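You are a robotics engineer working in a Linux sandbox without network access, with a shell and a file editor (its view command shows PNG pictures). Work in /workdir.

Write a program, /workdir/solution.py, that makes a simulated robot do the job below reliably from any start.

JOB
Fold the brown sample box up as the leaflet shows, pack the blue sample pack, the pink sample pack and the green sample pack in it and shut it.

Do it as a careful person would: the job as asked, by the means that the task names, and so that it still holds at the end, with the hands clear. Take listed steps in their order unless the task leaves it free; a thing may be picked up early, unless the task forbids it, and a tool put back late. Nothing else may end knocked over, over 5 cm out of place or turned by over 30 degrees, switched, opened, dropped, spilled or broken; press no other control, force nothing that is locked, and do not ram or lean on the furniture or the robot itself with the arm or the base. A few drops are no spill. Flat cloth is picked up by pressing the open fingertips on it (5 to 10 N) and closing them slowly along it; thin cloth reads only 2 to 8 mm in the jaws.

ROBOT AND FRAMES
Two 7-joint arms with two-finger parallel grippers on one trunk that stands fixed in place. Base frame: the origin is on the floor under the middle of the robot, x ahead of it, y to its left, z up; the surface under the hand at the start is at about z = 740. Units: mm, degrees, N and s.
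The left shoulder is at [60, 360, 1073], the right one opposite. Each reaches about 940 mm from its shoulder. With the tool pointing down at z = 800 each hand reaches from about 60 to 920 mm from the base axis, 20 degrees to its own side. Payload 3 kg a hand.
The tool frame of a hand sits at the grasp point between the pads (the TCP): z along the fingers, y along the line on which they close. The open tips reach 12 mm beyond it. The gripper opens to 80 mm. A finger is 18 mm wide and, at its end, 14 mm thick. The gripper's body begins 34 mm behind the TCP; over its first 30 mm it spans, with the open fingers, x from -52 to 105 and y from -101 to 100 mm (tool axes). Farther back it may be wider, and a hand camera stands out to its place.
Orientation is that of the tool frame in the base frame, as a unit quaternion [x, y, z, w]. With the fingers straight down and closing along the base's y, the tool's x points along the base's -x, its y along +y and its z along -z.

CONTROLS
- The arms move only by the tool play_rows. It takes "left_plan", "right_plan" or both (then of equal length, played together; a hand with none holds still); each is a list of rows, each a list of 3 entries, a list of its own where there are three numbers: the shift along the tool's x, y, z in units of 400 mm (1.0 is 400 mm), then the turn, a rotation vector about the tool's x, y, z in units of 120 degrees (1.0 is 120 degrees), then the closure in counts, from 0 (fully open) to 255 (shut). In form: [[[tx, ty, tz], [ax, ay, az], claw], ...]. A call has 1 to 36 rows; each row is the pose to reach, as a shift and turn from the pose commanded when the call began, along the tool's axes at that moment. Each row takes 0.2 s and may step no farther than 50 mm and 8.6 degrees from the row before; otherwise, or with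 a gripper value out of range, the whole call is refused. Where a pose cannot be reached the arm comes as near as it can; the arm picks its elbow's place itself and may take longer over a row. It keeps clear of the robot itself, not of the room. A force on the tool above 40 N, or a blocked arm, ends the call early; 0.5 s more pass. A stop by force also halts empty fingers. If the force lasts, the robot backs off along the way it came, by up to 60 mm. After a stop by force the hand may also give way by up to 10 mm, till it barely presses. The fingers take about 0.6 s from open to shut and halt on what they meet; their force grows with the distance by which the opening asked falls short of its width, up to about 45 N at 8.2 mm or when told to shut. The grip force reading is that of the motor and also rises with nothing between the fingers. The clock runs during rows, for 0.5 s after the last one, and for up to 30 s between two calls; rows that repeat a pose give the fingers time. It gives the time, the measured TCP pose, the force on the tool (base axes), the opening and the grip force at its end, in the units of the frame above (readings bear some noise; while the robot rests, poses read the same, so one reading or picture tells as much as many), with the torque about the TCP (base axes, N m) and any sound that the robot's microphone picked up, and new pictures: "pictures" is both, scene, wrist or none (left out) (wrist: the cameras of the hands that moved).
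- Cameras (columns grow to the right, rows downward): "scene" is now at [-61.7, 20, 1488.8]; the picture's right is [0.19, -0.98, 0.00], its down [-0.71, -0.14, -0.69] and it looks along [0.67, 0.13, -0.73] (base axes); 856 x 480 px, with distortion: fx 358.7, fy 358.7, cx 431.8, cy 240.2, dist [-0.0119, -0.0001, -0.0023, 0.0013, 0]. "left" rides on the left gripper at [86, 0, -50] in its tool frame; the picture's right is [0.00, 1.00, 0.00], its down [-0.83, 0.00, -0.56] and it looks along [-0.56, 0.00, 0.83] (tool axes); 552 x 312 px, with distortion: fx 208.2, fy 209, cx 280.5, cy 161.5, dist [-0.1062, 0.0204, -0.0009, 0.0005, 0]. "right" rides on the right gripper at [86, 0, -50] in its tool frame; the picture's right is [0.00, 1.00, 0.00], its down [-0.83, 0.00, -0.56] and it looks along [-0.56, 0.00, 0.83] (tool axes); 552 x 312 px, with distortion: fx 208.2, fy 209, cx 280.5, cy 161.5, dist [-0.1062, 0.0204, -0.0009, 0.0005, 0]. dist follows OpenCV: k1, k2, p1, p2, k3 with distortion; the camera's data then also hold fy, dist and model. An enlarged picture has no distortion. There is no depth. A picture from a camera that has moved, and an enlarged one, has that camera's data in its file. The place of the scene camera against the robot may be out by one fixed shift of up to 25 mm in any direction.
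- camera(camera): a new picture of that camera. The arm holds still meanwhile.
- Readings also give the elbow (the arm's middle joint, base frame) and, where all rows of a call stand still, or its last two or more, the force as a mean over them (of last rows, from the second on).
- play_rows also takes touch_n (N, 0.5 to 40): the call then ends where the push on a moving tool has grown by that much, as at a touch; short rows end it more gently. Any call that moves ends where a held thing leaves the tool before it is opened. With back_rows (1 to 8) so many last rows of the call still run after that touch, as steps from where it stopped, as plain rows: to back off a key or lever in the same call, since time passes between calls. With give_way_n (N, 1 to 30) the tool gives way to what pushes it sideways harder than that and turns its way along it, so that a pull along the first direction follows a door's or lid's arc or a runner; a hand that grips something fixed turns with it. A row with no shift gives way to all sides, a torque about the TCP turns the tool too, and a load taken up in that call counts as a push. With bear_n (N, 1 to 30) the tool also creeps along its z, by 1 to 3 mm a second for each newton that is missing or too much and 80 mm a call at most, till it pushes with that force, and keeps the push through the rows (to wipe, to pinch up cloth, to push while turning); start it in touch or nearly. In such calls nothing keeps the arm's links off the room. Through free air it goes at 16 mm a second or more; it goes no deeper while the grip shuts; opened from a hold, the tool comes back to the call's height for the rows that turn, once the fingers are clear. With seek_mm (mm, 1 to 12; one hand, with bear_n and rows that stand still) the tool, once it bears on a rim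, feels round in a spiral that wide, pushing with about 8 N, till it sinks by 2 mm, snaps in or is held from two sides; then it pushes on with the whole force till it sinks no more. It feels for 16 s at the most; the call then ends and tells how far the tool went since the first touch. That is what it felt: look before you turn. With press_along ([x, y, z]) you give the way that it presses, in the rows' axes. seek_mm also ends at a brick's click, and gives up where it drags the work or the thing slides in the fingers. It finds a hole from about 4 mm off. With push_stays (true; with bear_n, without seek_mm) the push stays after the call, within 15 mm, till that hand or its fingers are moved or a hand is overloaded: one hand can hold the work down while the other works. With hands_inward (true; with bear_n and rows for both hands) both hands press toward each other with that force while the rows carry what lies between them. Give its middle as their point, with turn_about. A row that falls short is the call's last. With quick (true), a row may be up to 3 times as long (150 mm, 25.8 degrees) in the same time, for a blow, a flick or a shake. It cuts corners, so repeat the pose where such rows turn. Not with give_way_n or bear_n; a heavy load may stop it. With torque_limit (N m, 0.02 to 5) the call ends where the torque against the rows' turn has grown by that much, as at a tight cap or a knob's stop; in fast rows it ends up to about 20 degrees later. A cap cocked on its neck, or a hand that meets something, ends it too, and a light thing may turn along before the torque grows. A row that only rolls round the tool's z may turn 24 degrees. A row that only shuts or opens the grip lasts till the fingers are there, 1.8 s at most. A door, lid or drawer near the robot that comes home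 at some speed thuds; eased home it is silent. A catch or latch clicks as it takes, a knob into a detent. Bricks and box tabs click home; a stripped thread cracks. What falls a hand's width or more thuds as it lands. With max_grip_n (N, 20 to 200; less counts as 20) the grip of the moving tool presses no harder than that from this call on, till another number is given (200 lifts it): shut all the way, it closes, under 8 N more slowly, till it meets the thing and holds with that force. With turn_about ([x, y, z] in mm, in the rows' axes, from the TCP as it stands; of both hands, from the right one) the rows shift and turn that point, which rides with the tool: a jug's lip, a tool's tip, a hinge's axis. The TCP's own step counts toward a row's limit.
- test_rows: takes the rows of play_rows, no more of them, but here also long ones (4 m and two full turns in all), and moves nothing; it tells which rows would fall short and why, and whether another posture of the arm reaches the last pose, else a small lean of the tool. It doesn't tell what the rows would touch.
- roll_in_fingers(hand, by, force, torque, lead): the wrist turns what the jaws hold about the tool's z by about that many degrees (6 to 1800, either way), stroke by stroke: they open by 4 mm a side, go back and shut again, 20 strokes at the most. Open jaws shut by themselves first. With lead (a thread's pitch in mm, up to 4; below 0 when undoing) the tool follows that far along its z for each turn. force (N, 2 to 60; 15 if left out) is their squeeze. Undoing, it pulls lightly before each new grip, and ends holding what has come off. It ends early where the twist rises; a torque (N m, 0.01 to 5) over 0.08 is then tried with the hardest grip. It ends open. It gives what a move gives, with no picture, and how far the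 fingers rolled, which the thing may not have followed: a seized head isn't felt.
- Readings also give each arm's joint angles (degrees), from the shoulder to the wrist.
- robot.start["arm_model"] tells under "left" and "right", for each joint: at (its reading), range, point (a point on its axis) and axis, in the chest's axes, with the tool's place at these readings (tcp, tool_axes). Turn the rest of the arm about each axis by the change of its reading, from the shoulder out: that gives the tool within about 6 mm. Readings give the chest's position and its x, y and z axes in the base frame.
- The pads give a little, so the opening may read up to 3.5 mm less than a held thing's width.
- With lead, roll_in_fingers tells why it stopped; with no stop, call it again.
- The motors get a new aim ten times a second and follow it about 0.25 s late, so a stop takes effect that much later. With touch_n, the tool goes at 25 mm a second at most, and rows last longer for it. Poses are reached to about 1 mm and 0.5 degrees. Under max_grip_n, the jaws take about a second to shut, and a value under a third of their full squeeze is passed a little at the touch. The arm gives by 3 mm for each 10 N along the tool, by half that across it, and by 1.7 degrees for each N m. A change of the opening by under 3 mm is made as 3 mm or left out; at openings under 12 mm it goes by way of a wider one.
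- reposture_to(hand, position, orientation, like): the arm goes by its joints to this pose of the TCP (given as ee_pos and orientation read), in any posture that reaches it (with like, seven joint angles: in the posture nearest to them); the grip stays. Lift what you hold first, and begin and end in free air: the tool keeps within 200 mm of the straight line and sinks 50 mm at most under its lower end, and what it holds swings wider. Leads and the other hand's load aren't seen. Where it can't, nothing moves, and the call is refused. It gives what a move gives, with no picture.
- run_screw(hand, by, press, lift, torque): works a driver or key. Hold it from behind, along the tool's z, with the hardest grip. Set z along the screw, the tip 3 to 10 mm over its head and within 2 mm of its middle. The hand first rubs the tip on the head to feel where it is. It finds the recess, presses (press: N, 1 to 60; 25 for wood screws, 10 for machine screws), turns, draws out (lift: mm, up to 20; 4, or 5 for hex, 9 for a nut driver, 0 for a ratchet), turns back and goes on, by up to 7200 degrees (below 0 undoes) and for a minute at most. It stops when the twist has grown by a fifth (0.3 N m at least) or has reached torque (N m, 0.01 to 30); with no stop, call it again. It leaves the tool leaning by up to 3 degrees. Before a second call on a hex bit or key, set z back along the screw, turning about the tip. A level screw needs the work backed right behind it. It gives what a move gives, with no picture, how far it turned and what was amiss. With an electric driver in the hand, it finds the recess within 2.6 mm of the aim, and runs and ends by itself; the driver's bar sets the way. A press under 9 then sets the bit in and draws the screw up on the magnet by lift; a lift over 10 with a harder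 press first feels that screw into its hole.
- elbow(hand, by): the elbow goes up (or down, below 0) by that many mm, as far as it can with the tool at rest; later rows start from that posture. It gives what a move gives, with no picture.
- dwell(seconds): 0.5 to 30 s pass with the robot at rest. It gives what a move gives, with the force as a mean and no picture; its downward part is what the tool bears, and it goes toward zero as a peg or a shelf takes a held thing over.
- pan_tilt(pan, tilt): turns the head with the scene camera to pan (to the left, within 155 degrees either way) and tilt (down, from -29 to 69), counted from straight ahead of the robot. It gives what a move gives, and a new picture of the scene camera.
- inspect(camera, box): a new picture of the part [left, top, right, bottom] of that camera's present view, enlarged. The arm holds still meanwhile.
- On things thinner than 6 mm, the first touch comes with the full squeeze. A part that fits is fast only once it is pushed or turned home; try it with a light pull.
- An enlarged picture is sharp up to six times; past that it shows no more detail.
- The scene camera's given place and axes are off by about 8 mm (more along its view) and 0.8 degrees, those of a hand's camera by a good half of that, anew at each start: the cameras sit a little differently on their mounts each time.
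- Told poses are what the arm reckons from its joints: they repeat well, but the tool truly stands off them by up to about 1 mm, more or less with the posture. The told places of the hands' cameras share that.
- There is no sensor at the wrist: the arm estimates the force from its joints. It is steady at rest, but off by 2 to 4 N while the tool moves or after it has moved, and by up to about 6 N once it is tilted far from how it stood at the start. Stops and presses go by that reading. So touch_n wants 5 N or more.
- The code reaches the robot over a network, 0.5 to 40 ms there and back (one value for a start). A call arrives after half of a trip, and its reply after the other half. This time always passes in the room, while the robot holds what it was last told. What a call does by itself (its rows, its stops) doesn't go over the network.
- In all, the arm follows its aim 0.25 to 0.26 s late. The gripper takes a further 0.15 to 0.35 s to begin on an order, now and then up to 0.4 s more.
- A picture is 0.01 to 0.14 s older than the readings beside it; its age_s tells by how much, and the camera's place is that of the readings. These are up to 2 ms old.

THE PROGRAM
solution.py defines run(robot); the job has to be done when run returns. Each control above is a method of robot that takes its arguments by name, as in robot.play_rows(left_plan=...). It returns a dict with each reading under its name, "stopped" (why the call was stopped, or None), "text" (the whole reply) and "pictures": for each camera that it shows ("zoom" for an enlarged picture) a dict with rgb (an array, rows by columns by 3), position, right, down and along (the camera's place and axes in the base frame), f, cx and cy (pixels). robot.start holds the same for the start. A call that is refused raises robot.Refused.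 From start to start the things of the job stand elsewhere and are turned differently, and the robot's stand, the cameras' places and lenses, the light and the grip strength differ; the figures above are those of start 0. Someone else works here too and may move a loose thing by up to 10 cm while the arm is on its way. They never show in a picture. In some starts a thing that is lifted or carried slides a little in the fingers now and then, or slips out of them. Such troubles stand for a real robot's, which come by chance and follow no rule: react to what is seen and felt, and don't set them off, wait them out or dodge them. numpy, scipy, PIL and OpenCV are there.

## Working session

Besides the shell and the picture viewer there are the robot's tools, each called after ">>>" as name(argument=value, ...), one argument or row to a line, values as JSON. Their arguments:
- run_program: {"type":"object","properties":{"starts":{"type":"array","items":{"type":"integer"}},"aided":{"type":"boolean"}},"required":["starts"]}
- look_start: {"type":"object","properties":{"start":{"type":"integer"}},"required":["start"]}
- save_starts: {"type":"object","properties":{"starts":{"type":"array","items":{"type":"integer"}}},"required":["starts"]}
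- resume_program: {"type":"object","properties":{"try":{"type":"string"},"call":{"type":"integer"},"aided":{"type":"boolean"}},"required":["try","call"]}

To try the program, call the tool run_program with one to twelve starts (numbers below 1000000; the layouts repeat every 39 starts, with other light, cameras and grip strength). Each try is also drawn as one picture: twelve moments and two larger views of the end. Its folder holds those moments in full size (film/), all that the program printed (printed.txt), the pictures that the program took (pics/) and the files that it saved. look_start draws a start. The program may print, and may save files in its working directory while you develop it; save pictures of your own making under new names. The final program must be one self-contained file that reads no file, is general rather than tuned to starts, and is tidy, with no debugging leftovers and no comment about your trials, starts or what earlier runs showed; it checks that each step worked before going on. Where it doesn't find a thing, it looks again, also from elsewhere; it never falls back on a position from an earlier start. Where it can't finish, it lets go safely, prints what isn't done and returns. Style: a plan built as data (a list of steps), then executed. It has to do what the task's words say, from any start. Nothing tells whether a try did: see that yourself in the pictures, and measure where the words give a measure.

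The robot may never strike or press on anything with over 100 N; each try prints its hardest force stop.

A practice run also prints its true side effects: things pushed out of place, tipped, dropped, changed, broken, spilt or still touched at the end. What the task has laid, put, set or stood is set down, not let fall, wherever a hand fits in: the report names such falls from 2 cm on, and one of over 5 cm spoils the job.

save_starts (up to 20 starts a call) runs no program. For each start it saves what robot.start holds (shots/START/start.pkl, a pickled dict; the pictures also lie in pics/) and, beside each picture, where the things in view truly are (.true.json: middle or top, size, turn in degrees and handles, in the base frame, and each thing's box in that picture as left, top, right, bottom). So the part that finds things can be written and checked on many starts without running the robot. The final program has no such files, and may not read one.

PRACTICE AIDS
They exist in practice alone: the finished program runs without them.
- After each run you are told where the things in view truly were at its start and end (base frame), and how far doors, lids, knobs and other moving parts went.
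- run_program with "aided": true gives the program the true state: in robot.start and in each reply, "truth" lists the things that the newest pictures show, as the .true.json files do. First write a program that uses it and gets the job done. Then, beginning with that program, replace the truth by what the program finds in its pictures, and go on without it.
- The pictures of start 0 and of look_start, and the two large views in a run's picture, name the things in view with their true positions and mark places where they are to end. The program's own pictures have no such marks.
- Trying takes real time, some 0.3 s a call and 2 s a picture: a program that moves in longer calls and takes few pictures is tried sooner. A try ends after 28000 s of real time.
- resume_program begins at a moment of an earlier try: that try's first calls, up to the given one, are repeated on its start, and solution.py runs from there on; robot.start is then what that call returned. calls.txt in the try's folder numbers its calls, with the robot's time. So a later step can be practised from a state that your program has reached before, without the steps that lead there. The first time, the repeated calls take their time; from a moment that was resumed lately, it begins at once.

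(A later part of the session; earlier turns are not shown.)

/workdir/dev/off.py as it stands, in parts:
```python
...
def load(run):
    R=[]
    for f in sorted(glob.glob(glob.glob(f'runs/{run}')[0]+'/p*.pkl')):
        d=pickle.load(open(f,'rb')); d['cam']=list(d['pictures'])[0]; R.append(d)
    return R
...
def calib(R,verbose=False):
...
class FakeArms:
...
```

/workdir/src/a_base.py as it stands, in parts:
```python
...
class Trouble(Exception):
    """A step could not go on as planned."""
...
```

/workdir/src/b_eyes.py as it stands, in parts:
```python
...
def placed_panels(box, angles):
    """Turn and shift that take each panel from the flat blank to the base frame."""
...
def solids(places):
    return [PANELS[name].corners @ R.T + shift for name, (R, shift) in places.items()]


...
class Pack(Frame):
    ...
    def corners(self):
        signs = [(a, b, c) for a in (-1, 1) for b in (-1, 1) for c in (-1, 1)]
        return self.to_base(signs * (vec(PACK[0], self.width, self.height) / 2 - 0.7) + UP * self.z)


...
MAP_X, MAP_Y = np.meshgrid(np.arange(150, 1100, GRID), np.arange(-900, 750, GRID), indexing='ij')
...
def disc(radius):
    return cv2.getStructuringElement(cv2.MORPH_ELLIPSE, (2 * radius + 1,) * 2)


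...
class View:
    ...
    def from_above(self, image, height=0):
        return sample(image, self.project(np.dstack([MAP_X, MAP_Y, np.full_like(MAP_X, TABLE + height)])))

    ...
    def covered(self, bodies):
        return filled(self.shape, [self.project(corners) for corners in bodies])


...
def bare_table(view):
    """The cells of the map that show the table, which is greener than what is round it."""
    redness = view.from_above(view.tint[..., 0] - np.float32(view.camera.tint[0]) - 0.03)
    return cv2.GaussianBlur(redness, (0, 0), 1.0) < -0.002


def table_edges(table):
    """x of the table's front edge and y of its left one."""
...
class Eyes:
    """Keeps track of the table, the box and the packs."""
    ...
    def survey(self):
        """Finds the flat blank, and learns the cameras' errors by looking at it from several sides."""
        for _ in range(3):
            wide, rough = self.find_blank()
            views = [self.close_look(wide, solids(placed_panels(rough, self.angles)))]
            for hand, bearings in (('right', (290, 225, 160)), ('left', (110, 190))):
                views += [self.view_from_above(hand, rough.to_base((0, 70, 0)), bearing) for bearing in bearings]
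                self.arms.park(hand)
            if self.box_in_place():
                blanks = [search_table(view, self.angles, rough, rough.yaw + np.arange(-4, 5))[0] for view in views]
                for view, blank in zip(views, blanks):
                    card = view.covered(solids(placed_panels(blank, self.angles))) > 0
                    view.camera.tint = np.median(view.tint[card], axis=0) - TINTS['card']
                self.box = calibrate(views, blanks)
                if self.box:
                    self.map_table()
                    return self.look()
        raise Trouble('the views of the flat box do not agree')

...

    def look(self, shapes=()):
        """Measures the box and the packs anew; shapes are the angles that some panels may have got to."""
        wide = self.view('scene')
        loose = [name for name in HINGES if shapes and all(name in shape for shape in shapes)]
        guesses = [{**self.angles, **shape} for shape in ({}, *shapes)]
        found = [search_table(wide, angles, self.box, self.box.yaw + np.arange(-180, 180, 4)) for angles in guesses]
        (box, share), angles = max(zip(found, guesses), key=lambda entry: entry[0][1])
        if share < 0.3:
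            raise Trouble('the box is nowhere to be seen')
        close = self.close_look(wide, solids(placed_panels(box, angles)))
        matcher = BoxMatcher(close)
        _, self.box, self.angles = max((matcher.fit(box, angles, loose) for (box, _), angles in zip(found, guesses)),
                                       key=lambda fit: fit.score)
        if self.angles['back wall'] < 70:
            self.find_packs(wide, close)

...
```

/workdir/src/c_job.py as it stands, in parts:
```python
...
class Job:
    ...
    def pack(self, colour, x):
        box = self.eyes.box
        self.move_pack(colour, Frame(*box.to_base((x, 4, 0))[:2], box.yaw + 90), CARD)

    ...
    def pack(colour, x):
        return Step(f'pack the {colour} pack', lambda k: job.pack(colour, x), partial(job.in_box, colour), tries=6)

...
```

```bash
cd /workdir && sed -n 1,370p src/c_job.py
```

```text
# ------------------------------------------------------------------------- poses at the box

def pressing(box, spot, camera, lean=(0, 0), angle=0, height=CARD):
    """Shut fingers standing on the card at spot, the hand leaning toward lean by angle."""
    c, s = heading(angle)
    R = axes(-UP * c - vec(*lean, 0) * s, vec(*camera, 0))
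    corners = np.array([R @ vec(a * HALF_PAD, b * FINGER, TIP) for a in (-1, 1) for b in (-1, 1)])
    lowest = corners[corners[:, 2] < corners[:, 2].min() + 0.5].mean(0)
    return Pose(box.to_base(vec(*spot, height) - lowest), box.R @ R, 0)


def across(box, point, lean, gap, camera, x=0):
    """Jaws that close in the box's y-z plane, their tips round point (y, z), leaning to the lid's end."""
    c, s = heading(lean)
    return box.tool(vec(x, *point), vec(0, -s, -c), vec(camera, 0, 0), gap)


def poking(box, point, lean, camera, corner):
    """Shut fingers with one long edge of their tips (corner: 1 front, -1 back) at point (y, z)."""
    c, s = heading(lean)
    front = vec(0, -c, s)
    return box.tool(vec(0, *point) - front * corner * HALF_PAD, vec(0, -s, -c), front * camera)


def on_lid(wall, lid, along, out=CARD / 2):
    """(y, z) on the lid's outer face, for these angles of the back wall and the lid."""
    return (vec(END_Y, CARD / 2) + WALL * heading(wall) + along * heading(wall + lid)
            + out * heading(wall + lid - 90))


def on_flap(lid, flap, along, out=CARD / 2):
    return on_lid(90, lid, LID, 0) + along * heading(90 + lid + flap) + out * heading(lid + flap)


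def on_inner_wall(wall, roll, along):
    """(y, z) on the inner wall's outer face, its two upper creases being bent by roll each."""
    reach = (WALL * heading(wall) + WALL_TOP * heading(wall + roll) + along * heading(wall + 2 * roll)
             + CARD / 2 * heading(wall + 2 * roll - 90))
    return vec(-END_Y - reach[0], CARD / 2 + reach[1])


# A panel that is swung up by the lifter while the other hand holds the card down at spot, leaning
# away by slant.  The lifter cants toward side so that one corner of its tips leads, and leans
# outward as the panel rises (lean: angles of the panel, leans at them).
Crease = namedtuple('Crease', 'lifter hinge outward length side cant bite lean spot away slant')
NEAR_LEAN, FAR_LEAN = ((40, 90), (0, 20)), ((70, 130), (0, 12))
LEFTWARD, RIGHTWARD = (0, -1), (0, 1)
CREASES = {
    'near wing': Crease('left', (WING_X, 188), (1, 0), WING, LEFTWARD, 12, 7, NEAR_LEAN, (-45, 265), RIGHTWARD, 12),
    'far wing': Crease('right', (-WING_X, 250), (-1, 0), WING, RIGHTWARD, 12, 7, FAR_LEAN, (35, 170), LEFTWARD, 12),
    'flap': Crease('right', (0, END_Y + WALL + LID), (0, 1), FLAP, (1, 0), 0, 7, ((40, 90), (0, 15)),
                   (0, 170), LEFTWARD, 12),
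    'front wall': Crease('left', (0, -END_Y), (0, -1), WALL + WALL_TOP + INNER_WALL, (1, 0), 12, 8, NEAR_LEAN,
                         (0, 35), RIGHTWARD, 0),
}


def facing_side(box):
    return 1 if box.R[0, 0] < 0 else -1


def side_crease(box, side):
    """How a side wall is raised where the blank lies, with each hand keeping to its own side."""
    facing, outward = side == facing_side(box), box.R[:, 0] * side
    lifter = 'left' if outward[1] > (-0.05 if facing else 0.05) else 'right'
    left = np.sign(box.R[1, 1])
    own = left if lifter == 'left' else -left
    shift = left * np.clip(reach('left', box.origin) - 700, 0, 35)
    spot = (-35 * side, shift - 20 * own)
    slant = np.clip((reach(other(lifter), box.to_base((*spot, 0))) - 735) / 2.8, 12, 30)
    return Crease(lifter, (side * SIDE_X, shift + 20 * own), (side, 0), WALL, (0, own), 12, 8,
                  NEAR_LEAN if facing else FAR_LEAN, spot, (0, -own), slant)


def holding(box, crease):
    camera = np.negative(crease.outward) if crease.slant else (-1, 0)
    return pressing(box, crease.spot, camera, crease.away, crease.slant)


def within_reach(hand, pose):
    """Goes by the wrist, which stands about 205 mm behind the TCP."""
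    return reach(hand, pose.p - pose.R[:, 2] * 205) < 770


class Swing:
    """Poses of a fingertip's corner in the plane in which a panel swings about its crease."""

    def __init__(self, box, crease):
        self.box, self.crease = box, crease
        self.hinge, self.out = vec(*crease.hinge, CARD / 2), vec(*crease.outward, 0)

    def at(self, point, lean=0):
        R = axes(-UP, self.out)
        side = np.sign(R[:, 1] @ vec(*self.crease.side, 0))
        R = turn(np.cross(UP, self.out), lean) @ R @ turn(UP, side * 20) @ turn((1, 0, 0), side * self.crease.cant)
        corner = self.hinge + self.out * point[0] + UP * point[1]
        return Pose(self.box.to_base(corner - R @ vec(-HALF_PAD, side * FINGER, TIP)), self.box.R @ R, 0)

    def under(self, angle, short=0):
        """The point of the panel's outer face that lies short of its free edge by so much."""
        return (self.crease.length - short) * heading(angle) + CARD / 2 * heading(angle - 90)

    def pushing(self, angle, bite):
        lean, depth = np.interp(angle, *self.crease.lean), 13
        if angle > 90 - lean:
            return self.at(self.under(angle, depth) + bite * heading(angle + 90), lean)
        point = self.under(angle) - vec(bite, 0) - depth * heading(90 - lean)
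        return self.at((point[0], max(point[1], 1.5)), lean)


# ---------------------------------------------------------------------------------- the job

class Job:
    def __init__(self, robot):
        self.arms = Arms(robot)
        self.eyes = Eyes(self.arms)
        self.station = None       # where the box is worked on

    # ---- common moves

    def approach(self, goals, height=110):
        """Brings the hands to the box and makes sure that it still is where it was seen."""
        self.arms.travel(goals, height)
        if not self.eyes.box_in_place():
            raise Trouble('the box has been moved')

    def hold_down(self, hand, pose, force):
        free, self.arms.holder = self.arms.force(hand), hand
        self.arms.go(hand, pose.raised(-force / 3), step=4)
        self.arms.bear(hand, force, free)

    # ---- making room

    def choose_station(self):
        """Within easy reach, with room for the hands behind the box and for the packs to its left."""
        edge, y, (xs, ys) = self.eyes.edge, min(-40, self.eyes.left - 345), self.eyes.obstacles.T
        behind = xs[(ys > y - 330) & (ys < y + 80)].min(initial=MAP_X.max())
        self.station = Frame(np.clip(min(570, behind - 255), edge + 80, edge + 190), y, 180)

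    def blank_route(self):
        """Places of the blank on its way; one that lies the wrong way round swings over the front edge."""
        box, route = self.eyes.box, []
        if abs(wrap(box.yaw - 180)) > 75:
            yaws = sweep(wrap(box.yaw), 180, 90)
            route = [Frame(self.eyes.edge + 125, min(box.y, -200), yaw) for yaw in yaws]
        return route + [self.station]

    def work_zone(self):
        outline = [(s * x, y, 0) for s in (-1, 1) for x, y in ((140, -137), (90, -184), (140, 265), (80, 322))]
        stops = [self.eyes.box] + self.blank_route()
        points = [a.toward(b, k).to_base(outline) for a, b in zip(stops, stops[1:]) for k in np.linspace(0, 1, 6)]
        points.append(self.station.to_base([(40, -205, 0), (-40, -205, 0), (155, -145, 0), (-155, -145, 0)]))
        return cv2.convexHull(np.concatenate(points)[:, :2].astype(np.float32))

    def packs_in_the_way(self):
        zone = self.work_zone()
        return [c for c, pack in self.eyes.packs.items() if clearance(footprint(pack), zone) < 8]

    def free_spot(self, colour):
        """The nearest place for this pack outside the work zone where all packs can still be gripped."""
        pack, zone, edge, left = self.eyes.packs[colour], self.work_zone(), self.eyes.edge, self.eyes.left
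        others = [p for c, p in self.eyes.packs.items() if c != colour]
        best, lowest = None, np.inf
        for yaw in (0, 90):
            for x in np.arange(edge + 45, edge + 350, 15):
                for y in np.arange(self.station.y + 170, left - 40, 12):
                    spot = Frame(x, y, yaw)
                    cost = np.linalg.norm(spot.origin - pack.origin) + 80 * (yaw == 0)
                    if (cost < lowest and reach('left', spot.origin) < 750 and clearance(footprint(spot), zone) > 14
                            and all(room_to_grip(spot, p) > 6 and room_to_grip(p, spot) > 6 for p in others)):
                        best, lowest = spot, cost
        if best is None:
            raise Trouble(f'there is no free place for the {colour} pack')
        return best

    def clear_packs(self):
        for _ in COLOURS:
            in_the_way = self.packs_in_the_way()
            if in_the_way:
                colour = min(in_the_way, key=lambda c: reach('left', self.eyes.packs[c].origin))
                self.draw_into_reach(colour)
                self.move_pack(colour, self.free_spot(colour), 0)
                self.arms.park()
                self.eyes.find_packs()

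    def first_side_in_reach(self):
        box = self.eyes.box
        crease = side_crease(box, facing_side(box))
        return (within_reach(other(crease.lifter), holding(box, crease))
                and within_reach(crease.lifter, Swing(box, crease).at((crease.length, 0)))
                and within_reach(crease.lifter, Swing(box, crease).pushing(142, 2)))

    def drag_blank(self):
        """Shut fingers press lightly on the flat blank and take it along, though not all the way."""
        arms, box = self.arms, self.eyes.box
        way = unit(vec(max(self.station.x, self.eyes.edge + 150), self.station.y, TABLE) - box.origin)
        start = pressing(Frame(*(box.origin - way * 25)[:2], 0), (0, 0), RIGHT_OF_ROBOT)
        self.approach({'right': start.raised(8)})
        self.hold_down('right', start, 5)
        arms.go('right', arms.aim['right'].moved(way * 105), step=3, bear_n=5)
        arms.go('right', start.moved(way * 105).raised(25), step=8)

    def slide_box(self, route):
        """Takes the box by a raised side wall and slides it along the route."""
        def pinch(place, gap):
            wall = vec(side * heading(angle)[0], 0, heading(angle)[1])
            return place.tool(vec(side * SIDE_X, 0, CARD / 2) + wall * 26, -wall, vec(0, camera, 0), gap)

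        arms, place = self.arms, self.eyes.box
        side = max((1, -1), key=lambda s: self.eyes.angles[panel(s, 'side')] + 10 * s)
        angle, camera = self.eyes.angles[panel(side, 'side')], 0
        for goal in route:
            best = np.sign(place.toward(goal, 0.5).R[:2, 1] @ RIGHT_OF_ROBOT)
            if best != camera:
                if camera:
                    arms.grip('right', 30)
                    arms.go('right', arms.aim['right'].raised(40))
                come = arms.travel if camera else self.approach
                camera = best
                come({'right': pinch(place, 30).raised(40)}, 80)
                arms.go('right', pinch(place, 30), step=15)
                arms.grip('right', 0)
            arms.go('right', *[pinch(place.toward(goal, s), 0).raised(1) for s in np.linspace(0, 1, 15)[1:]], step=15)
            place = goal
        arms.grip('right', 30)
        arms.go('right', arms.aim['right'].raised(50))

    # ---- folding

    def raise_edge(self, swing, holder, hold, top):
        """Holds the card down, catches the panel's cut edge with a fingertip's corner and lifts it."""
        def felt_level(point, height):
            """How much higher than thought a surface lies that the fingertip has come to rest on."""
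            return arms.measured(lifter).p[2] - swing.at((point, height - CARD / 2)).p[2]

        arms, crease = self.arms, swing.crease
        lifter, start = crease.lifter, crease.length + 5
        overhang = self.eyes.edge - swing.box.to_base(swing.hinge + swing.out * crease.length)[0]
        self.approach({holder: hold.raised(6), lifter: swing.at((start, 4))})
        free, arms.holder = arms.force(holder), holder
        if abs(overhang) < 18:
            # By the table's edge the fingertip has to pass just over the table: it feels the card's height.
            spot = crease.length - 34
            arms.go(lifter, swing.at((spot, 5)), swing.at((spot, -0.5)), step=4)
            swing.hinge[2] += felt_level(spot, CARD)
            arms.go(lifter, swing.at((spot, 5)), swing.at((start, 5)), step=10)
        low = -CARD / 2 + (-1.5 if overhang >= 18 else 0.5 if overhang > -18 else -2)
        arms.move({holder: [hold.raised(-7)], lifter: [swing.at((start, low))]}, step=3)
        arms.bear(holder, 23, free)
        if overhang <= -18:
            # On the table it slides along just touching.
            swing.hinge[2] += felt_level(start, 0)
            arms.go(lifter, *[swing.at((start - way, -CARD / 2 - 0.7)) for way in (0, 2, 4, 6)])
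            low = -CARD / 2 - 0.7 - np.clip(felt_level(start, 0) - 0.3, 0, 1.5)
        arms.go(lifter, swing.at((crease.length - crease.bite, low)), step=2)
        arms.go(lifter, *[swing.at(swing.under(a, crease.bite) + vec(0, low + CARD / 2 + min(a / 3, 2)))
                          for a in sweep(3, top, 3)])

    def crease(self, name, top, dwell=4):
        """Bends a panel over to the angle top, from where it springs back part of the way."""
        arms, box, angle = self.arms, self.eyes.box, self.eyes.angles[name]
        crease = CREASES.get(name) or side_crease(box, 1 if name == 'near side' else -1)
        lifter, holder, swing, hold = crease.lifter, other(crease.lifter), Swing(box, crease), holding(box, crease)
        first = max(15, angle - 12)
        if angle < 18:
            self.raise_edge(swing, holder, hold, 60)
            height = swing.under(first)[1]
            arms.go(lifter, swing.at(swing.under(45) + vec(10, 4)), swing.at((crease.length + 8, height)),
                    swing.at((crease.length + 5, 1.5)), step=10)
        else:
            self.approach({holder: hold.raised(6), lifter: swing.pushing(first, -6)})
            self.hold_down(holder, hold, 22)
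        arms.go(lifter, *[swing.pushing(a, np.interp(a, (60, 120), (6, 2))) for a in sweep(first, top, 5)])
        arms.wait(dwell)
        back = [swing.pushing(a, 0) for a in np.linspace(top, top * 0.5, 6)]
        arms.move({lifter: back + [back[-1].raised(50)], holder: [arms.aim[holder]] * 6 + [hold.raised(70)]})

    def fold_ears(self, end, enough):
        """Pinches each ear of the front (end -1) or back (1) and rolls it in about its crease."""
        def pinch(side, angle, gap, up=0):
            c, s = heading(self.eyes.angles[panel(side, 'side')] + 3)
            wall, inward = vec(side * c, 0, s), vec(-side * s, 0, c)
            ear = vec(0, end, 0) * heading(angle)[0] + inward * heading(angle)[1]
            return box.tool(vec(side * SIDE_X, end * EAR_Y, CARD / 2) + wall * (26 + up) + ear * 30, -wall, ear, gap)

        arms, box, hand = self.arms, self.eyes.box, 'left' if end < 0 else 'right'
        hold = pressing(box, (0, 190 if end < 0 else -160), (0, -end))
        ears = {side: self.eyes.angles[panel(side, 'front ear' if end < 0 else 'back ear')] for side in (-1, 1)}
        for k, side in enumerate(side for side in ears if ears[side] < enough):
            start = ears[side]
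            if k == 0:
                self.approach({other(hand): hold.raised(6), hand: pinch(side, start, 30, 35)})
                self.hold_down(other(hand), hold, 20)
                arms.go(hand, pinch(side, start, 30), step=15)
            else:
                arms.travel({hand: pinch(side, start, 30)}, 90)
            arms.grip(hand, 0)
            arms.go(hand, *[pinch(side, a, 0) for a in sweep(start, 150, 7.9)[1:]])
            arms.wait(4)
            arms.go(hand, *[pinch(side, a, 0) for a in sweep(150, 90, 7.9)[1:]])
            arms.go(hand, *[pinch(side, 90, 20)] * 3, pinch(side, 90, 20, 50))
        arms.go(other(hand), hold.raised(70))

    def press_back_ears(self, enough):
        """Pushes the back ears further in, so that they stay clear of the back wall."""
        def push(side, angle, off=0):
            c, s = heading(angle)
            point = (vec(side * SIDE_X, EAR_Y) + 40 * vec(-side * s, c) + (CARD / 2 + off) * vec(side * c, s)
                     + vec(-side * FINGER, HALF_PAD))
            return box.tool(vec(*point, 25), -UP, vec(0, 1, 0))

        arms, box = self.arms, self.eyes.box
        hold = pressing(box, (0, -55), (0, -1), (0, -1), 10)
        ears = {side: self.eyes.angles[panel(side, 'back ear')] for side in (-1, 1)}
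        for k, side in enumerate(side for side in ears if ears[side] < enough):
            start = push(side, ears[side], 10)
            if k == 0:
                self.approach({'left': hold.raised(6), 'right': start.raised(35)})
                self.hold_down('left', hold, 20)
            arms.travel({'right': start}, 80)
            arms.go('right', *[push(side, a) for a in sweep(ears[side], 163, 5)])
            arms.go('right', *[push(side, a) for a in sweep(160, 70, 10)])
        arms.move({'left': [hold.raised(80)], 'right': [arms.aim['right'].raised(60)]})

    def lift_front_wall(self):
        arms, box = self.arms, self.eyes.box
        swing, hold = Swing(box, CREASES['front wall']), holding(box, CREASES['front wall'])
        self.raise_edge(swing, 'right', hold, 66)
        arms.go('left', arms.aim['left'].moved(box.R @ vec(0, -75, 5)), step=15)
        arms.go('right', hold.raised(80))

    def roll_front_wall(self):
        """The leading finger raises the front wall and rolls the inner wall over; the palm seats its tabs."""
        def jaws(point, lean, gap, share=0):
            """Point lies at the leading (share 1) or trailing (-1) pad, or between them."""
            return across(box, point - share * gap / 2 * heading(lean), -lean, gap, 1, x=-45)

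        def leading_back(point, lean):
            return jaws(point - FINGER * heading(lean), lean, 44, 1)

        def side_grip(gap, down=0):
            c, s = heading(87)
            wall = vec(c, 0, s)
            return box.tool(vec(SIDE_X, 50, CARD / 2) + wall * (24 - down),
                            -wall * heading(15)[0] - vec(0, heading(15)[1], 0), vec(0, 1, 0), gap)

        arms, box = self.arms, self.eyes.box
        start = min(self.eyes.angles['front wall'], 60)
        if self.eyes.angles['wall top'] < 25:
            path = [leading_back(on_inner_wall(start, 0, INNER_WALL) - vec(14, 12), 0)]
            path += [leading_back(on_inner_wall(a, 0, INNER_WALL) - vec(0, 12), 0) for a in sweep(start, 60, 10)]
            course = [(68, 3, 5), (78, 5, 10), (91, 7, 20)] + [(92, roll, 20) for roll in (12, 17, 22, 27, 33)]
            path += [leading_back(on_inner_wall(wall, roll, 37 + roll / 5), lean) for wall, roll, lean in course]
            path += [jaws(on_inner_wall(91, roll, 36), 20, 44, 1) for roll in (38, 43, 47)]
        else:
            outer_face = [vec(-END_Y - 2, 0) + 41 * heading(180 - a) for a in sweep(start - 14, 90, 8)]
            path = [jaws(point, 20, 70, -1) for point in outer_face]
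            path += [jaws(outer_face[-1], 20, gap, -1) for gap in (62, 53, 44, 44)]
        path += [jaws(vec(-83.5, z), lean, gap, -1) for z, lean, gap in (
            (35, 17, 44), (33, 13, 44), (31, 10, 41), (28, 7, 37), (26, 5, 33), (24, 2, 29), (23, 0, 25),
            (22, 0, 21), (21, 0, 17), (21, 0, 13))]
        self.approach({'right': side_grip(30).raised(40), 'left': path[0].raised(50)}, 150)
        arms.move({'right': [side_grip(30)], 'left': path[:1]}, step=15)
        arms.grip('right', 0)
        arms.holder = 'right'
        arms.go('right', side_grip(0, 3))
        arms.go('left', *path[1:], step=8)
        # Where the tabs scrape on the floor, a firm squeeze lifts them.  After that the jaws only
        # guide the inner wall: squeezed, it could not slide down.
        upright = partial(jaws, vec(-78.3, 20), 0)
```

```bash
cd /workdir && sed -n 370,710p src/c_job.py; cat dev/v9.py dev/off.py
```

```text
        upright = partial(jaws, vec(-78.3, 20), 0)
        arms.go('left', *[upright(8.5)] * 4)
        for _ in range(4):
            if arms.width('left') < 10.3:
                break
            for gap in (0, 20, 8.5):
                arms.go('left', *[upright(gap)] * 4)
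        arms.go('left', jaws(vec(-78.3, 4), 0, 8.5), step=4)
        clicks = arms.clicks
        for _ in range(2):
            if arms.clicks < clicks + 2:
                arms.go('left', *[arms.aim['left']] * 18, bear_n=30)
        arms.go('left', *[arms.aim['left'].opened(16)] * 18, bear_n=30)
        arms.go('left', arms.aim['left'].raised(17), step=3)
        arms.grip('left', 40)
        arms.go('left', arms.aim['left'].raised(65), step=15)
        arms.grip('right', 30)
        arms.go('right', arms.aim['right'].moved(box.R @ vec(0, 40, 70)))

    def seat_front_wall(self):
        arms, box = self.arms, self.eyes.box
        top = across(box, (-EAR_Y, WALL + CARD), 0, 0, 1, x=-10)
        self.approach({'left': top.raised(10)})
        self.hold_down('left', top, 27)
        arms.go('left', top.raised(25), step=5)

    def raise_back_wall(self):
        """The tray is tipped a little, so that a finger gets under the lid and swings it up."""
        def pinch(tip, gap, up=0):
            point = vec(-END_Y, 0) + 3.4 * heading(tip) + (28 + up) * heading(tip + 90)
            return across(box, point, -tip, gap, -1)

        def finger(point):
            """The camera has to be on top, which takes the wrist near the end of its range."""
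            pose = poking(box, point, 40, 1, 1)
            return pose._replace(R=pose.R @ turn(UP, -13))

        def push(angle):
            return finger(on_lid(angle, 0, 135, 3))

        arms, box = self.arms, self.eyes.box
        self.approach({'left': pinch(0, 30).raised(40), 'right': finger((335, 18))})
        arms.go('left', pinch(0, 30), step=15)
        arms.grip('left', 0)
        arms.holder = 'left'
        arms.go('left', pinch(10, 0, 1))
        arms.go('right', finger((262, 18)), step=10)
        arms.go('left', pinch(0, 0))
        arms.go('right', *[push(a) for a in sweep(8, 95, 6.5)], step=20)
        arms.wait(3)
        arms.go('right', *[push(a) for a in sweep(90, 30, 12)], finger((350, 110)), step=30)
        arms.grip('left', 30)
        arms.go('left', pinch(0, 30, 60))

    # ---- packing

    def drag_pack(self, colour, touch, shift):
        """A fingertip rests lightly on the pack and takes it along."""
        arms = self.arms
        arms.travel({'left': touch.raised(10)})
        if not arms.feel('left', touch.raised(-4), 5):
            raise Trouble(f'the {colour} pack is not where it was seen')
        arms.go('left', arms.aim['left'].raised(-1.5))
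        arms.go('left', arms.aim['left'].moved(shift), step=5)
        arms.go('left', arms.aim['left'].raised(10), step=4)
        arms.go('left', arms.aim['left'].raised(50))

    def draw_into_reach(self, colour):
        """A pack too far away for an upright hand is pulled nearer by a leaning one."""
        pack = self.eyes.packs[colour]
        if reach('left', pack.origin) > 775:
            way = unit(SHOULDER['left'] - pack.origin[:2])
            touch = pressing(Frame(pack.x, pack.y, 0), (0, 0), -way, way, 35, PACK[2])
            self.drag_pack(colour, touch, vec(*way, 0) * (reach('left', pack.origin) - 745))
            self.arms.park()
            self.eyes.find_packs()

    def hover_over(self, colour):
        """Comes down over the pack, and follows it if it is moved meanwhile."""
        pack, height = self.eyes.packs[colour], 70
        for _ in range(6):
            self.arms.travel({'left': grasp(pack, 60).raised(height + pack.z - PACK[2] / 2)}, 0)
            last, pack = pack, self.eyes.pack_below('left', colour)
            steady = np.linalg.norm(pack.origin - last.origin) < (15 if height == 70 else 5)
            if steady and height < 70:
                return pack
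            height = 45 if steady else 70
        raise Trouble(f'the {colour} pack does not keep still')

    def pick(self, colour):
        self.draw_into_reach(colour)
        arms, pack = self.arms, self.hover_over(colour)
        room = min(room_to_grip(pack, p) for c, p in self.eyes.packs.items() if c != colour)
        pose = grasp(pack, np.clip(56 + 2 * (room - 3), 46, 62)).raised(pack.z - PACK[2] / 2)
        arms.go('left', pose.raised(45), pose.raised(18), step=20)
        if arms.feel('left', pose, 8):
            raise Trouble(f'the fingers met something beside the {colour} pack')
        arms.grip('left', 0, max_grip_n=25)
        self.check_grip(colour)

    def holds_pack(self):
        return abs(self.arms.width('left') - PACK[1]) < 6 and self.arms.aim['left'].gap == 0

    def check_grip(self, colour):
        if not self.holds_pack():
            raise Trouble(f'the {colour} pack is not in the fingers')

    def carry(self, goal):
        """Takes the held pack to above goal, just over the other packs and, near the box, over its walls."""
        box, poses = self.eyes.box, []
        tray = box.to_base([(-140, -85, 0), (140, -85, 0), (140, 320, 0), (-140, 320, 0)])[:, :2].astype(np.float32)
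        for pose in self.arms.crossing('left', goal, goal.p[2], 16):
            height = np.interp(clearance([pose.p[:2]], tray), (62, 100), (WALL + 13, PACK[2] + 8))
            poses.append(pose._replace(p=vec(*pose.p[:2], TABLE + height + GRIP_HEIGHT + TIP)))
        self.arms.go('left', *poses)

    def put(self, colour, place, floor):
        """Sets the held pack down at place, on the height floor."""
        arms, pose = self.arms, grasp(place, 0).raised(floor)
        self.carry(pose)
        self.check_grip(colour)
        held = self.eyes.pack_in_hand('left', colour)
        along = -pose.R[:, 0] * (pose.R[:, 0] @ (held.origin - arms.measured('left').p))
        above, pose = arms.aim['left'].moved(along), pose.moved(along)
        arms.go('left', above)
        arms.feel('left', pose.raised(-2), 7)
        if (arms.measured('left').p - pose.p)[2] > 14:
            arms.go('left', above, step=15)
            raise Trouble(f'the {colour} pack met something on its way down')
        arms.grip('left', PACK[1] + 4.5, max_grip_n=200)
        arms.go('left', arms.aim['left'].raised(25), step=8)
        arms.go('left', arms.aim['left'].raised(45))

    def move_pack(self, colour, place, floor):
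        """If the pack cannot be set down at place, it goes back to where it was."""
        self.pick(colour)
        source = self.eyes.packs[colour]
        try:
            self.put(colour, place, floor)
        except Trouble:
            if self.holds_pack():
                self.put(colour, source, source.z - PACK[2] / 2)
            raise

    def pack(self, colour, x):
        box = self.eyes.box
        self.move_pack(colour, Frame(*box.to_base((x, 4, 0))[:2], box.yaw + 90), CARD)

    def push_packs_over(self):
        """Slides the first two packs toward the far side, which leaves room for the third."""
        def finger(x):
            return box.tool(vec(x + FINGER, y, 9), -UP, vec(0, -1, 0))

        box = self.eyes.box
        x, y, _ = box.to_local(self.eyes.packs['pink'].origin)
        self.approach({'left': finger(x + PACK[1] / 2 + 7).raised(55)})
        if self.arms.feel('left', finger(x + PACK[1] / 2 + 7), 8):
            raise Trouble('the fingers met something beside the pink pack')
        self.arms.go('left', finger(2), step=5)
        self.arms.go('left', finger(9), finger(9).raised(70), step=20)

    def packs_under_the_wings(self):
        box = self.eyes.box
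        return [c for c, pack in self.eyes.packs.items() if abs(box.to_local(pack.origin)[0]) > 56]

    def centre_pack(self):
        box, colour = self.eyes.box, self.packs_under_the_wings()[0]
        x, y, _ = box.to_local(self.eyes.packs[colour].origin)
        touch = pressing(box, (x - np.sign(x) * 6, y), (1, 0), height=CARD + PACK[2])
        self.drag_pack(colour, touch, box.R @ vec(np.sign(x) * 48 - x, 0, 0))

    # ---- shutting

    def shut_lid(self):
        """The right hand swings the lid over while the left one guides the flap in."""
        def push(wall, lid, lean, along):
            return poking(box, on_lid(wall, lid, along), lean, -1, 1 if wall + lid < 180 - lean else -1)

        def straddle(lid, gap=60):
            """One finger behind the back wall, the other one on the lid."""
            behind = vec(END_Y + 1, 39)
            offset, along = on_lid(90, lid, 0) - behind, heading(90 + lid)
            reach_on = -offset @ along + np.sqrt((offset @ along) ** 2 - offset @ offset + gap ** 2)
            chord = offset + reach_on * along
            return across(box, behind + chord / 2, np.degrees(np.arctan2(chord[1], -chord[0])), gap, -1)

        def guide(lid, flap, out=CARD / 2):
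            return poking(box, on_flap(lid, flap, 23, out), -20, 1, -1)

        arms, box, wall = self.arms, self.eyes.box, self.eyes.angles['back wall']
        hold = poking(box, (-83, 51), -40, 1, -0.6)
        self.approach({'left': hold.raised(8), 'right': push(wall - 18, 0, 40, 135)}, 220)
        self.hold_down('left', hold.raised(1), 10)
        arms.go('right', *[push(a, 0, 40, 130) for a in sweep(wall - 8, 90, 10)],
                *[push(90, lid, 45, along) for lid, along in ((10, 120), (20, 110), (30, 100), (45, 85))], step=25)
        arms.go('right', across(box, on_lid(90, 45, 75), 45, 0, -1))
        arms.go('right', *[across(box, on_lid(90, 48, along), 42, 60, -1) for along in (70, 60, 50, 40, 30, 22)],
                straddle(50), step=10)
        arms.go('left', hold.raised(10), poking(box, (-130, 75), -40, 1, -1), poking(box, (-130, 190), -20, 1, -1))
        arms.go('left', guide(50, 55, 20), guide(50, 62), step=20)
        course = ((55, 75), (62, 88), (68, 99), (74, 100), (79, 99))
        arms.move({'left': [guide(*c) for c in course], 'right': [straddle(c[0]) for c in course]}, step=6)
        arms.go('left', poking(box, (-120, 90), -20, 1, -1))
        arms.go('right', *[straddle(lid) for lid in (85, 90, 93, 96)], step=4)
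        arms.park('left')
        off = straddle(92)
        arms.go('right', off.moved(-off.R[:, 2] * 8), off.moved(-off.R[:, 2] * 80), step=8)

    # ---- checks

    def folded(self, least, *names):
        return all(self.eyes.angles[name] >= least for name in names)

    def in_box(self, colour):
        x, y, _ = self.eyes.box.to_local(self.eyes.packs[colour].origin)
        return abs(x) < 66 and abs(y - 3) < 22 and self.eyes.packs[colour].z < 18


RIGHT_OF_ROBOT = (0, -1)
GRIP_HEIGHT = 7.5    # of the fingertips over the underside of a gripped pack


def panel(side, name):
    return ('near ' if side > 0 else 'far ') + name


def reach(hand, point):
    return np.linalg.norm(point[:2] - SHOULDER[hand])


def footprint(pack, length=PACK[0], width=PACK[1]):
    """Points round a rectangle that lies on the pack's middle."""
    ring = [(a * length / 2, b * width / 2, 0) for a in np.linspace(-1, 1, 7) for b in (-1, 0, 1) if 1 in (abs(a), abs(b))]
    return pack.to_base(ring)[:, :2]


def clearance(points, polygon):
    return -max(cv2.pointPolygonTest(polygon, (float(x), float(y)), True) for x, y in points)


def room_to_grip(pack, neighbour):
    """The least distance between the neighbour and the pack or the jaws, open to 56 mm, round it."""
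    taken = np.concatenate([footprint(pack), footprint(pack, 2 * HALF_PAD, 56 + 2 * FINGER)])
    return clearance(taken, cv2.convexHull(footprint(neighbour).astype(np.float32)))


def grasp(pack, gap):
    camera = 1 if wrap(pack.yaw - 80, 360) ** 2 < 90 ** 2 else -1
    return pack.tool(vec(0, 0, GRIP_HEIGHT), -UP, vec(camera, 0, 0), gap)


# --------------------------------------------------------------------------------- the plan

# A step is done when its check holds; act(attempt) is tried until then, at most tries times.  Its
# shapes are angles at which it may leave panels; those that all of them name are measured after it.
Step = namedtuple('Step', 'what act check shapes tries', defaults=[(), 4])

LATCHED = {'front wall': 90, 'wall top': 87, 'inner wall': 93, 'near side': 89, 'far side': 89,
           'near front ear': 90, 'far front ear': 90}
CURLED = {'front wall': 51, 'wall top': 42, 'inner wall': 63}
SHUT = {'back wall': 88, 'lid': 92, 'flap': 87}


def make_plan(job):
    eyes = job.eyes

    def fold(what, act, names, usual, least):
        return Step(what, act, partial(job.folded, least, *names), [dict.fromkeys(names, usual)])

    def crease(name, top, usual, least, dwell=4):
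        def act(attempt):
            job.crease(name, min(top + 6 * attempt * (eyes.angles[name] > 40), 172), dwell)
        return fold(f'fold the {name} up', act, [name], usual, least)._replace(tries=6)

    def pack(colour, x):
        return Step(f'pack the {colour} pack', lambda k: job.pack(colour, x), partial(job.in_box, colour), tries=6)

    def safe_place():
        return Frame(max(job.station.x, eyes.edge + 115), job.station.y, 180)

    front_ears, back_ears = ([panel(side, f'{end} ear') for side in (1, -1)] for end in ('front', 'back'))
    return [
        Step('clear the packs off the work place', lambda k: job.clear_packs(), lambda: not job.packs_in_the_way(), tries=6),
        Step('bring the blank within reach', lambda k: job.drag_blank(), job.first_side_in_reach, tries=6),
        crease(panel(facing_side(eyes.box), 'side'), 142, 78, 70),
        Step('lay the blank square', lambda k: job.slide_box(job.blank_route()), lambda: eyes.box.near(job.station, 10, 2.5)),
        crease(panel(-facing_side(eyes.box), 'side'), 142, 78, 70),
        fold('fold the front ears in', lambda k: job.fold_ears(-1, 68), front_ears, 80, 68),
        fold('fold the back ears in', lambda k: job.fold_ears(1, 60), back_ears, 80, 60),
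        fold('lift the front wall', lambda k: job.lift_front_wall(), ['front wall'], 21, 14),
        Step('roll the inner wall over', lambda k: job.roll_front_wall(), partial(job.folded, 80, 'front wall'), [LATCHED, CURLED]),
        Step('click the tabs in', lambda k: job.seat_front_wall(), lambda: job.arms.clicks >= 2, tries=2),
        fold('press the back ears in', lambda k: job.press_back_ears(85), back_ears, 88, 85),
        crease('near wing', 160, 88, 83),
        crease('far wing', 156, 88, 83),
        crease('flap', 102, 54, 45, 0.5),
        Step('set the tray well on the table', lambda k: job.slide_box([safe_place()]), lambda: eyes.box.near(safe_place(), 15, 4)),
        fold('raise the back wall', lambda k: job.raise_back_wall(), ['back wall'], 38, 25),
        pack('blue', -36),
        pack('pink', 26),
        Step('make room for the green pack', lambda k: job.push_packs_over(),
             lambda: eyes.box.to_local(eyes.packs['pink'].origin)[0] < -14),
        pack('green', 42),
        Step('leave room for the wings', lambda k: job.centre_pack(), lambda: not job.packs_under_the_wings()),
        Step('shut the lid', lambda k: job.shut_lid(), lambda: eyes.angles['back wall'] + eyes.angles['lid'] > 175, [SHUT], 3),
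    ]


def carry_out(job, step):
    for attempt in range(step.tries):
        if step.check():
            return True
        try:
            step.act(attempt)
            job.arms.park()
        except Trouble as trouble:
            print(f'{step.what}: {trouble}')
            job.arms.let_go()
        job.eyes.look(step.shapes)
    return step.check()


def run(robot):
    job = Job(robot)
    plan = []
    try:
        for hand in HANDS:
            job.arms.settle(hand)
        job.eyes.survey()
        job.choose_station()
        plan = make_plan(job)
        while plan and carry_out(job, plan[0]):
            plan.pop(0)
    except Trouble as trouble:
        print(trouble)
    if plan:
        print('Not done:', '; '.join(step.what for step in plan))


exec(open('/workdir/dev/off.py').read())
for run in ('069_start0','069_start8','069_start20','069_start24'):
    R=load(run); cams,b,views=calib(R); A=FakeArms(); E=Eyes(A); E.cameras=cams; E.box=b; A.q['scene']=R[1]; E.map_table()
    xs,ys=E.obstacles.T; print(E.edge,E.left,[xs[abs(ys-y)<20].min(initial=2000) for y in range(-500,300,50)])
import pickle,glob,time,sys,os
os.chdir('/workdir')
exec(open('src/a_base.py').read()); exec(open('src/b_eyes.py').read())
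np.set_printoptions(precision=1,suppress=True,linewidth=200)
NAMES={'right side':'near side','left side':'far side','right front ear':'near front ear','left front ear':'far front ear','right back ear':'near back ear','left back ear':'far back ear',
 'right lid wing':'near wing','left lid wing':'far wing','lid flap':'flap'}
ab=lambda n:''.join(w[0] for w in n.split()).upper()
def load(run):
    R=[]
    for f in sorted(glob.glob(glob.glob(f'runs/{run}')[0]+'/p*.pkl')):
        d=pickle.load(open(f,'rb')); d['cam']=list(d['pictures'])[0]; R.append(d)
    return R
def pic(d):
    c=dict(d['pictures'][d['cam']]); c['rgb']=cv2.imdecode(c['rgb'],1); return c
def tbox(d): b=d['truth']['brown sample box']; return Frame(*b['centre'][:2],b['yaw'])
def tang(d):
    o=dict.fromkeys(HINGES,0.)
    for n,t in d['truth'].items():
        if 'now' in t: n=n.replace('brown sample box ',''); o[NAMES.get(n,n)]=t['now']
    return o
def parked(d): return all(np.linalg.norm(d['aim'][h][0]-rest_pose(h,0).p)<2 for h in HANDS)
def err(a,b): return vec(a.x-b.x,a.y-b.y,wrap(a.yaw-b.yaw))
FLAT=dict.fromkeys(HINGES,0.)
def calib(R,verbose=False):
    cams={'scene':Camera((15,.8)),'left':Camera((4,.45)),'right':Camera((4,.45))}; cams['zoom']=cams['scene']
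    S=[d for d in R if d['step']=='start']
    wide=View(pic([d for d in S if d['cam']=='scene'][-1]),cams['scene'])
    b,sc=search_table(wide,FLAT,Frame(600,-100,180),np.arange(0,360,3.))
    views=[];blanks=[]
    for d in [[d for d in S if d['cam']=='zoom'][-1]]+[d for d in S if d['cam'] in HANDS]:
        v=View(pic(d),cams[d['cam']]); bb,s=search_table(v,FLAT,b,b.yaw+np.arange(-4,5,1.))
        v.camera.tint=np.median(v.tint[v.covered(solids(placed_panels(bb,FLAT)))>0],0)-TINTS['card']
        views.append(v); blanks.append(bb)
        if verbose: print(d['cam'],round(s,2),err(bb,tbox(S[-1])),v.camera.tint*100)
    b=calibrate(views,blanks)
    if verbose: print('calib',err(b,tbox(S[-1])),*[cams[k].error for k in ('scene','left','right')])
    return cams,b,views
def overlay(d,v,box,angles,im=None,col=(0,255,0)):
    if im is None:
        c=pic(d); im=c['rgb']
        if 'dist' in c: im=cv2.undistort(im,v.K,c['dist'])
        im=np.ascontiguousarray(im[...,::-1])
    pl=placed_panels(box,angles); m=v.covered(solids(pl)); e=cv2.morphologyEx(m,cv2.MORPH_GRADIENT,np.ones((2,2),'u1'))>0; im[e]=col
    p,f=visible_cut_edges(pl,v.eye)
    for u in v.project(p[f>0.1][::2]): cv2.circle(im,(int(round(u[0])),int(round(u[1]))),0,(0,0,255),-1)
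    return im

GRIP_HEIGHT=7.5
LATCHED={'front wall':90,'wall top':87,'inner wall':93,'near side':89,'far side':89,'near front ear':90,'far front ear':90}
def shapes_for(step):
    for k,v in {'near side':[{'near side':78}],'far side':[{'far side':78}],'front ears':[{'near front ear':80,'far front ear':80}],'fold the back ears':[{'near back ear':80,'far back ear':80}],
      'lift the front':[{'front wall':21}],'inner wall':[LATCHED,{'front wall':51,'wall top':42,'inner wall':63}],'press the back':[{'near back ear':88,'far back ear':88}],'near wing':[{'near wing':88}],'far wing':[{'far wing':88}],
      'flap':[{'flap':54}],'back wall':[{'back wall':38}],'shut':[{'back wall':88,'lid':93,'flap':85}]}.items():
        if k in step: return v
    return []
class FakeArms:
    def __init__(s): s.q={}
    def call(s,control,camera=None,**kw):
        k='zoom' if control=='inspect' else camera; return {'pictures':{k:pic(s.q[k])}}
    def park(s,*a): pass
    def travel(s,*a): raise Trouble('would look round')
    def measured(s,h): r=s.q[h]['read']; return Pose(vec(*r[h+'_ee_pos']),Rotation.from_quat(r[h+'_orientation']).as_matrix(),0)
def tpack(d,c): t=d['truth'][c+' sample pack']; return Pack(*t['centre'][:2],t['yaw'],t['centre'][2]-TABLE)
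def perr(a,b): return f"({a.x-b.x:.0f},{a.y-b.y:.0f},{wrap(a.yaw-b.yaw,180):.0f},z{a.z-b.z:.0f}{'E' if a.on_edge else ''})"
```

```bash
cd /workdir && python3 - <<'E'
s=open('src/b_eyes.py').read()
old=s[s.index("                    self.map_table()\n"):s.index("    def look(self, shapes=()):")]
new='''                    return self.map_table()
        raise Trouble('the views of the flat box do not agree')

    def map_table(self):
        view = self.view('scene')
        table = bare_table(view)
        self.edge, self.left = table_edges(table)
        self.look()
        bodies = solids(placed_panels(self.box, self.angles)) + [pack.corners() for pack in self.packs.values()]
        known = view.from_above(cv2.dilate(view.covered(bodies), disc(2))) > 0
        unknown = (~table & ~known & (MAP_X > self.edge + 100)).astype(np.uint8)
        large = cv2.morphologyEx(unknown, cv2.MORPH_OPEN, disc(10)) > 0
        self.obstacles = np.column_stack([MAP_X[large], MAP_Y[large]])

'''
s=s.replace(old,new); open('src/b_eyes.py','w').write(s)
E
cat > dev/v9.py <<'E'
exec(open('/workdir/dev/off.py').read())
for run in ('069_start0','069_start8','069_start20','069_start24'):
    R=load(run); cams,b,views=calib(R); A=FakeArms(); E=Eyes(A); E.cameras=cams; E.box=b; A.q['scene']=R[1]; A.q['zoom']=[d for d in R if d['cam']=='zoom'][0]; E.map_table()
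    xs,ys=E.obstacles.T; print(E.edge,E.left,[xs[abs(ys-y)<20].min(initial=2000) for y in range(-500,300,50)])
E
python3 dev/v9.py; ./mk b_eyes "VERBOSE=('',)"
```

```text
438.0 500.0 [np.float64(2000.0), np.float64(2000.0), np.float64(2000.0), np.float64(2000.0), np.float64(898.0), np.float64(870.0), np.float64(874.0), np.float64(878.0), np.float64(890.0), np.float64(902.0), np.float64(906.0), np.float64(914.0), np.float64(926.0), np.float64(938.0), np.float64(2000.0), np.float64(2000.0)]
390.0 352.0 [np.float64(818.0), np.float64(814.0), np.float64(818.0), np.float64(822.0), np.float64(830.0), np.float64(834.0), np.float64(838.0), np.float64(842.0), np.float64(854.0), np.float64(2000.0), np.float64(2000.0), np.float64(2000.0), np.float64(2000.0), np.float64(2000.0), np.float64(2000.0), np.float64(2000.0)]
538.0 344.0 [np.float64(1078.0), np.float64(926.0), np.float64(894.0), np.float64(902.0), np.float64(902.0), np.float64(914.0), np.float64(922.0), np.float64(930.0), np.float64(938.0), np.float64(946.0), np.float64(962.0), np.float64(2000.0), np.float64(2000.0), np.float64(2000.0), np.float64(2000.0), np.float64(2000.0)]
390.0 452.0 [np.float64(2000.0), np.float64(2000.0), np.float64(2000.0), np.float64(982.0), np.float64(866.0), np.float64(862.0), np.float64(862.0), np.float64(862.0), np.float64(862.0), np.float64(866.0), np.float64(866.0), np.float64(866.0), np.float64(870.0), np.float64(958.0), np.float64(2000.0), np.float64(2000.0)]
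```

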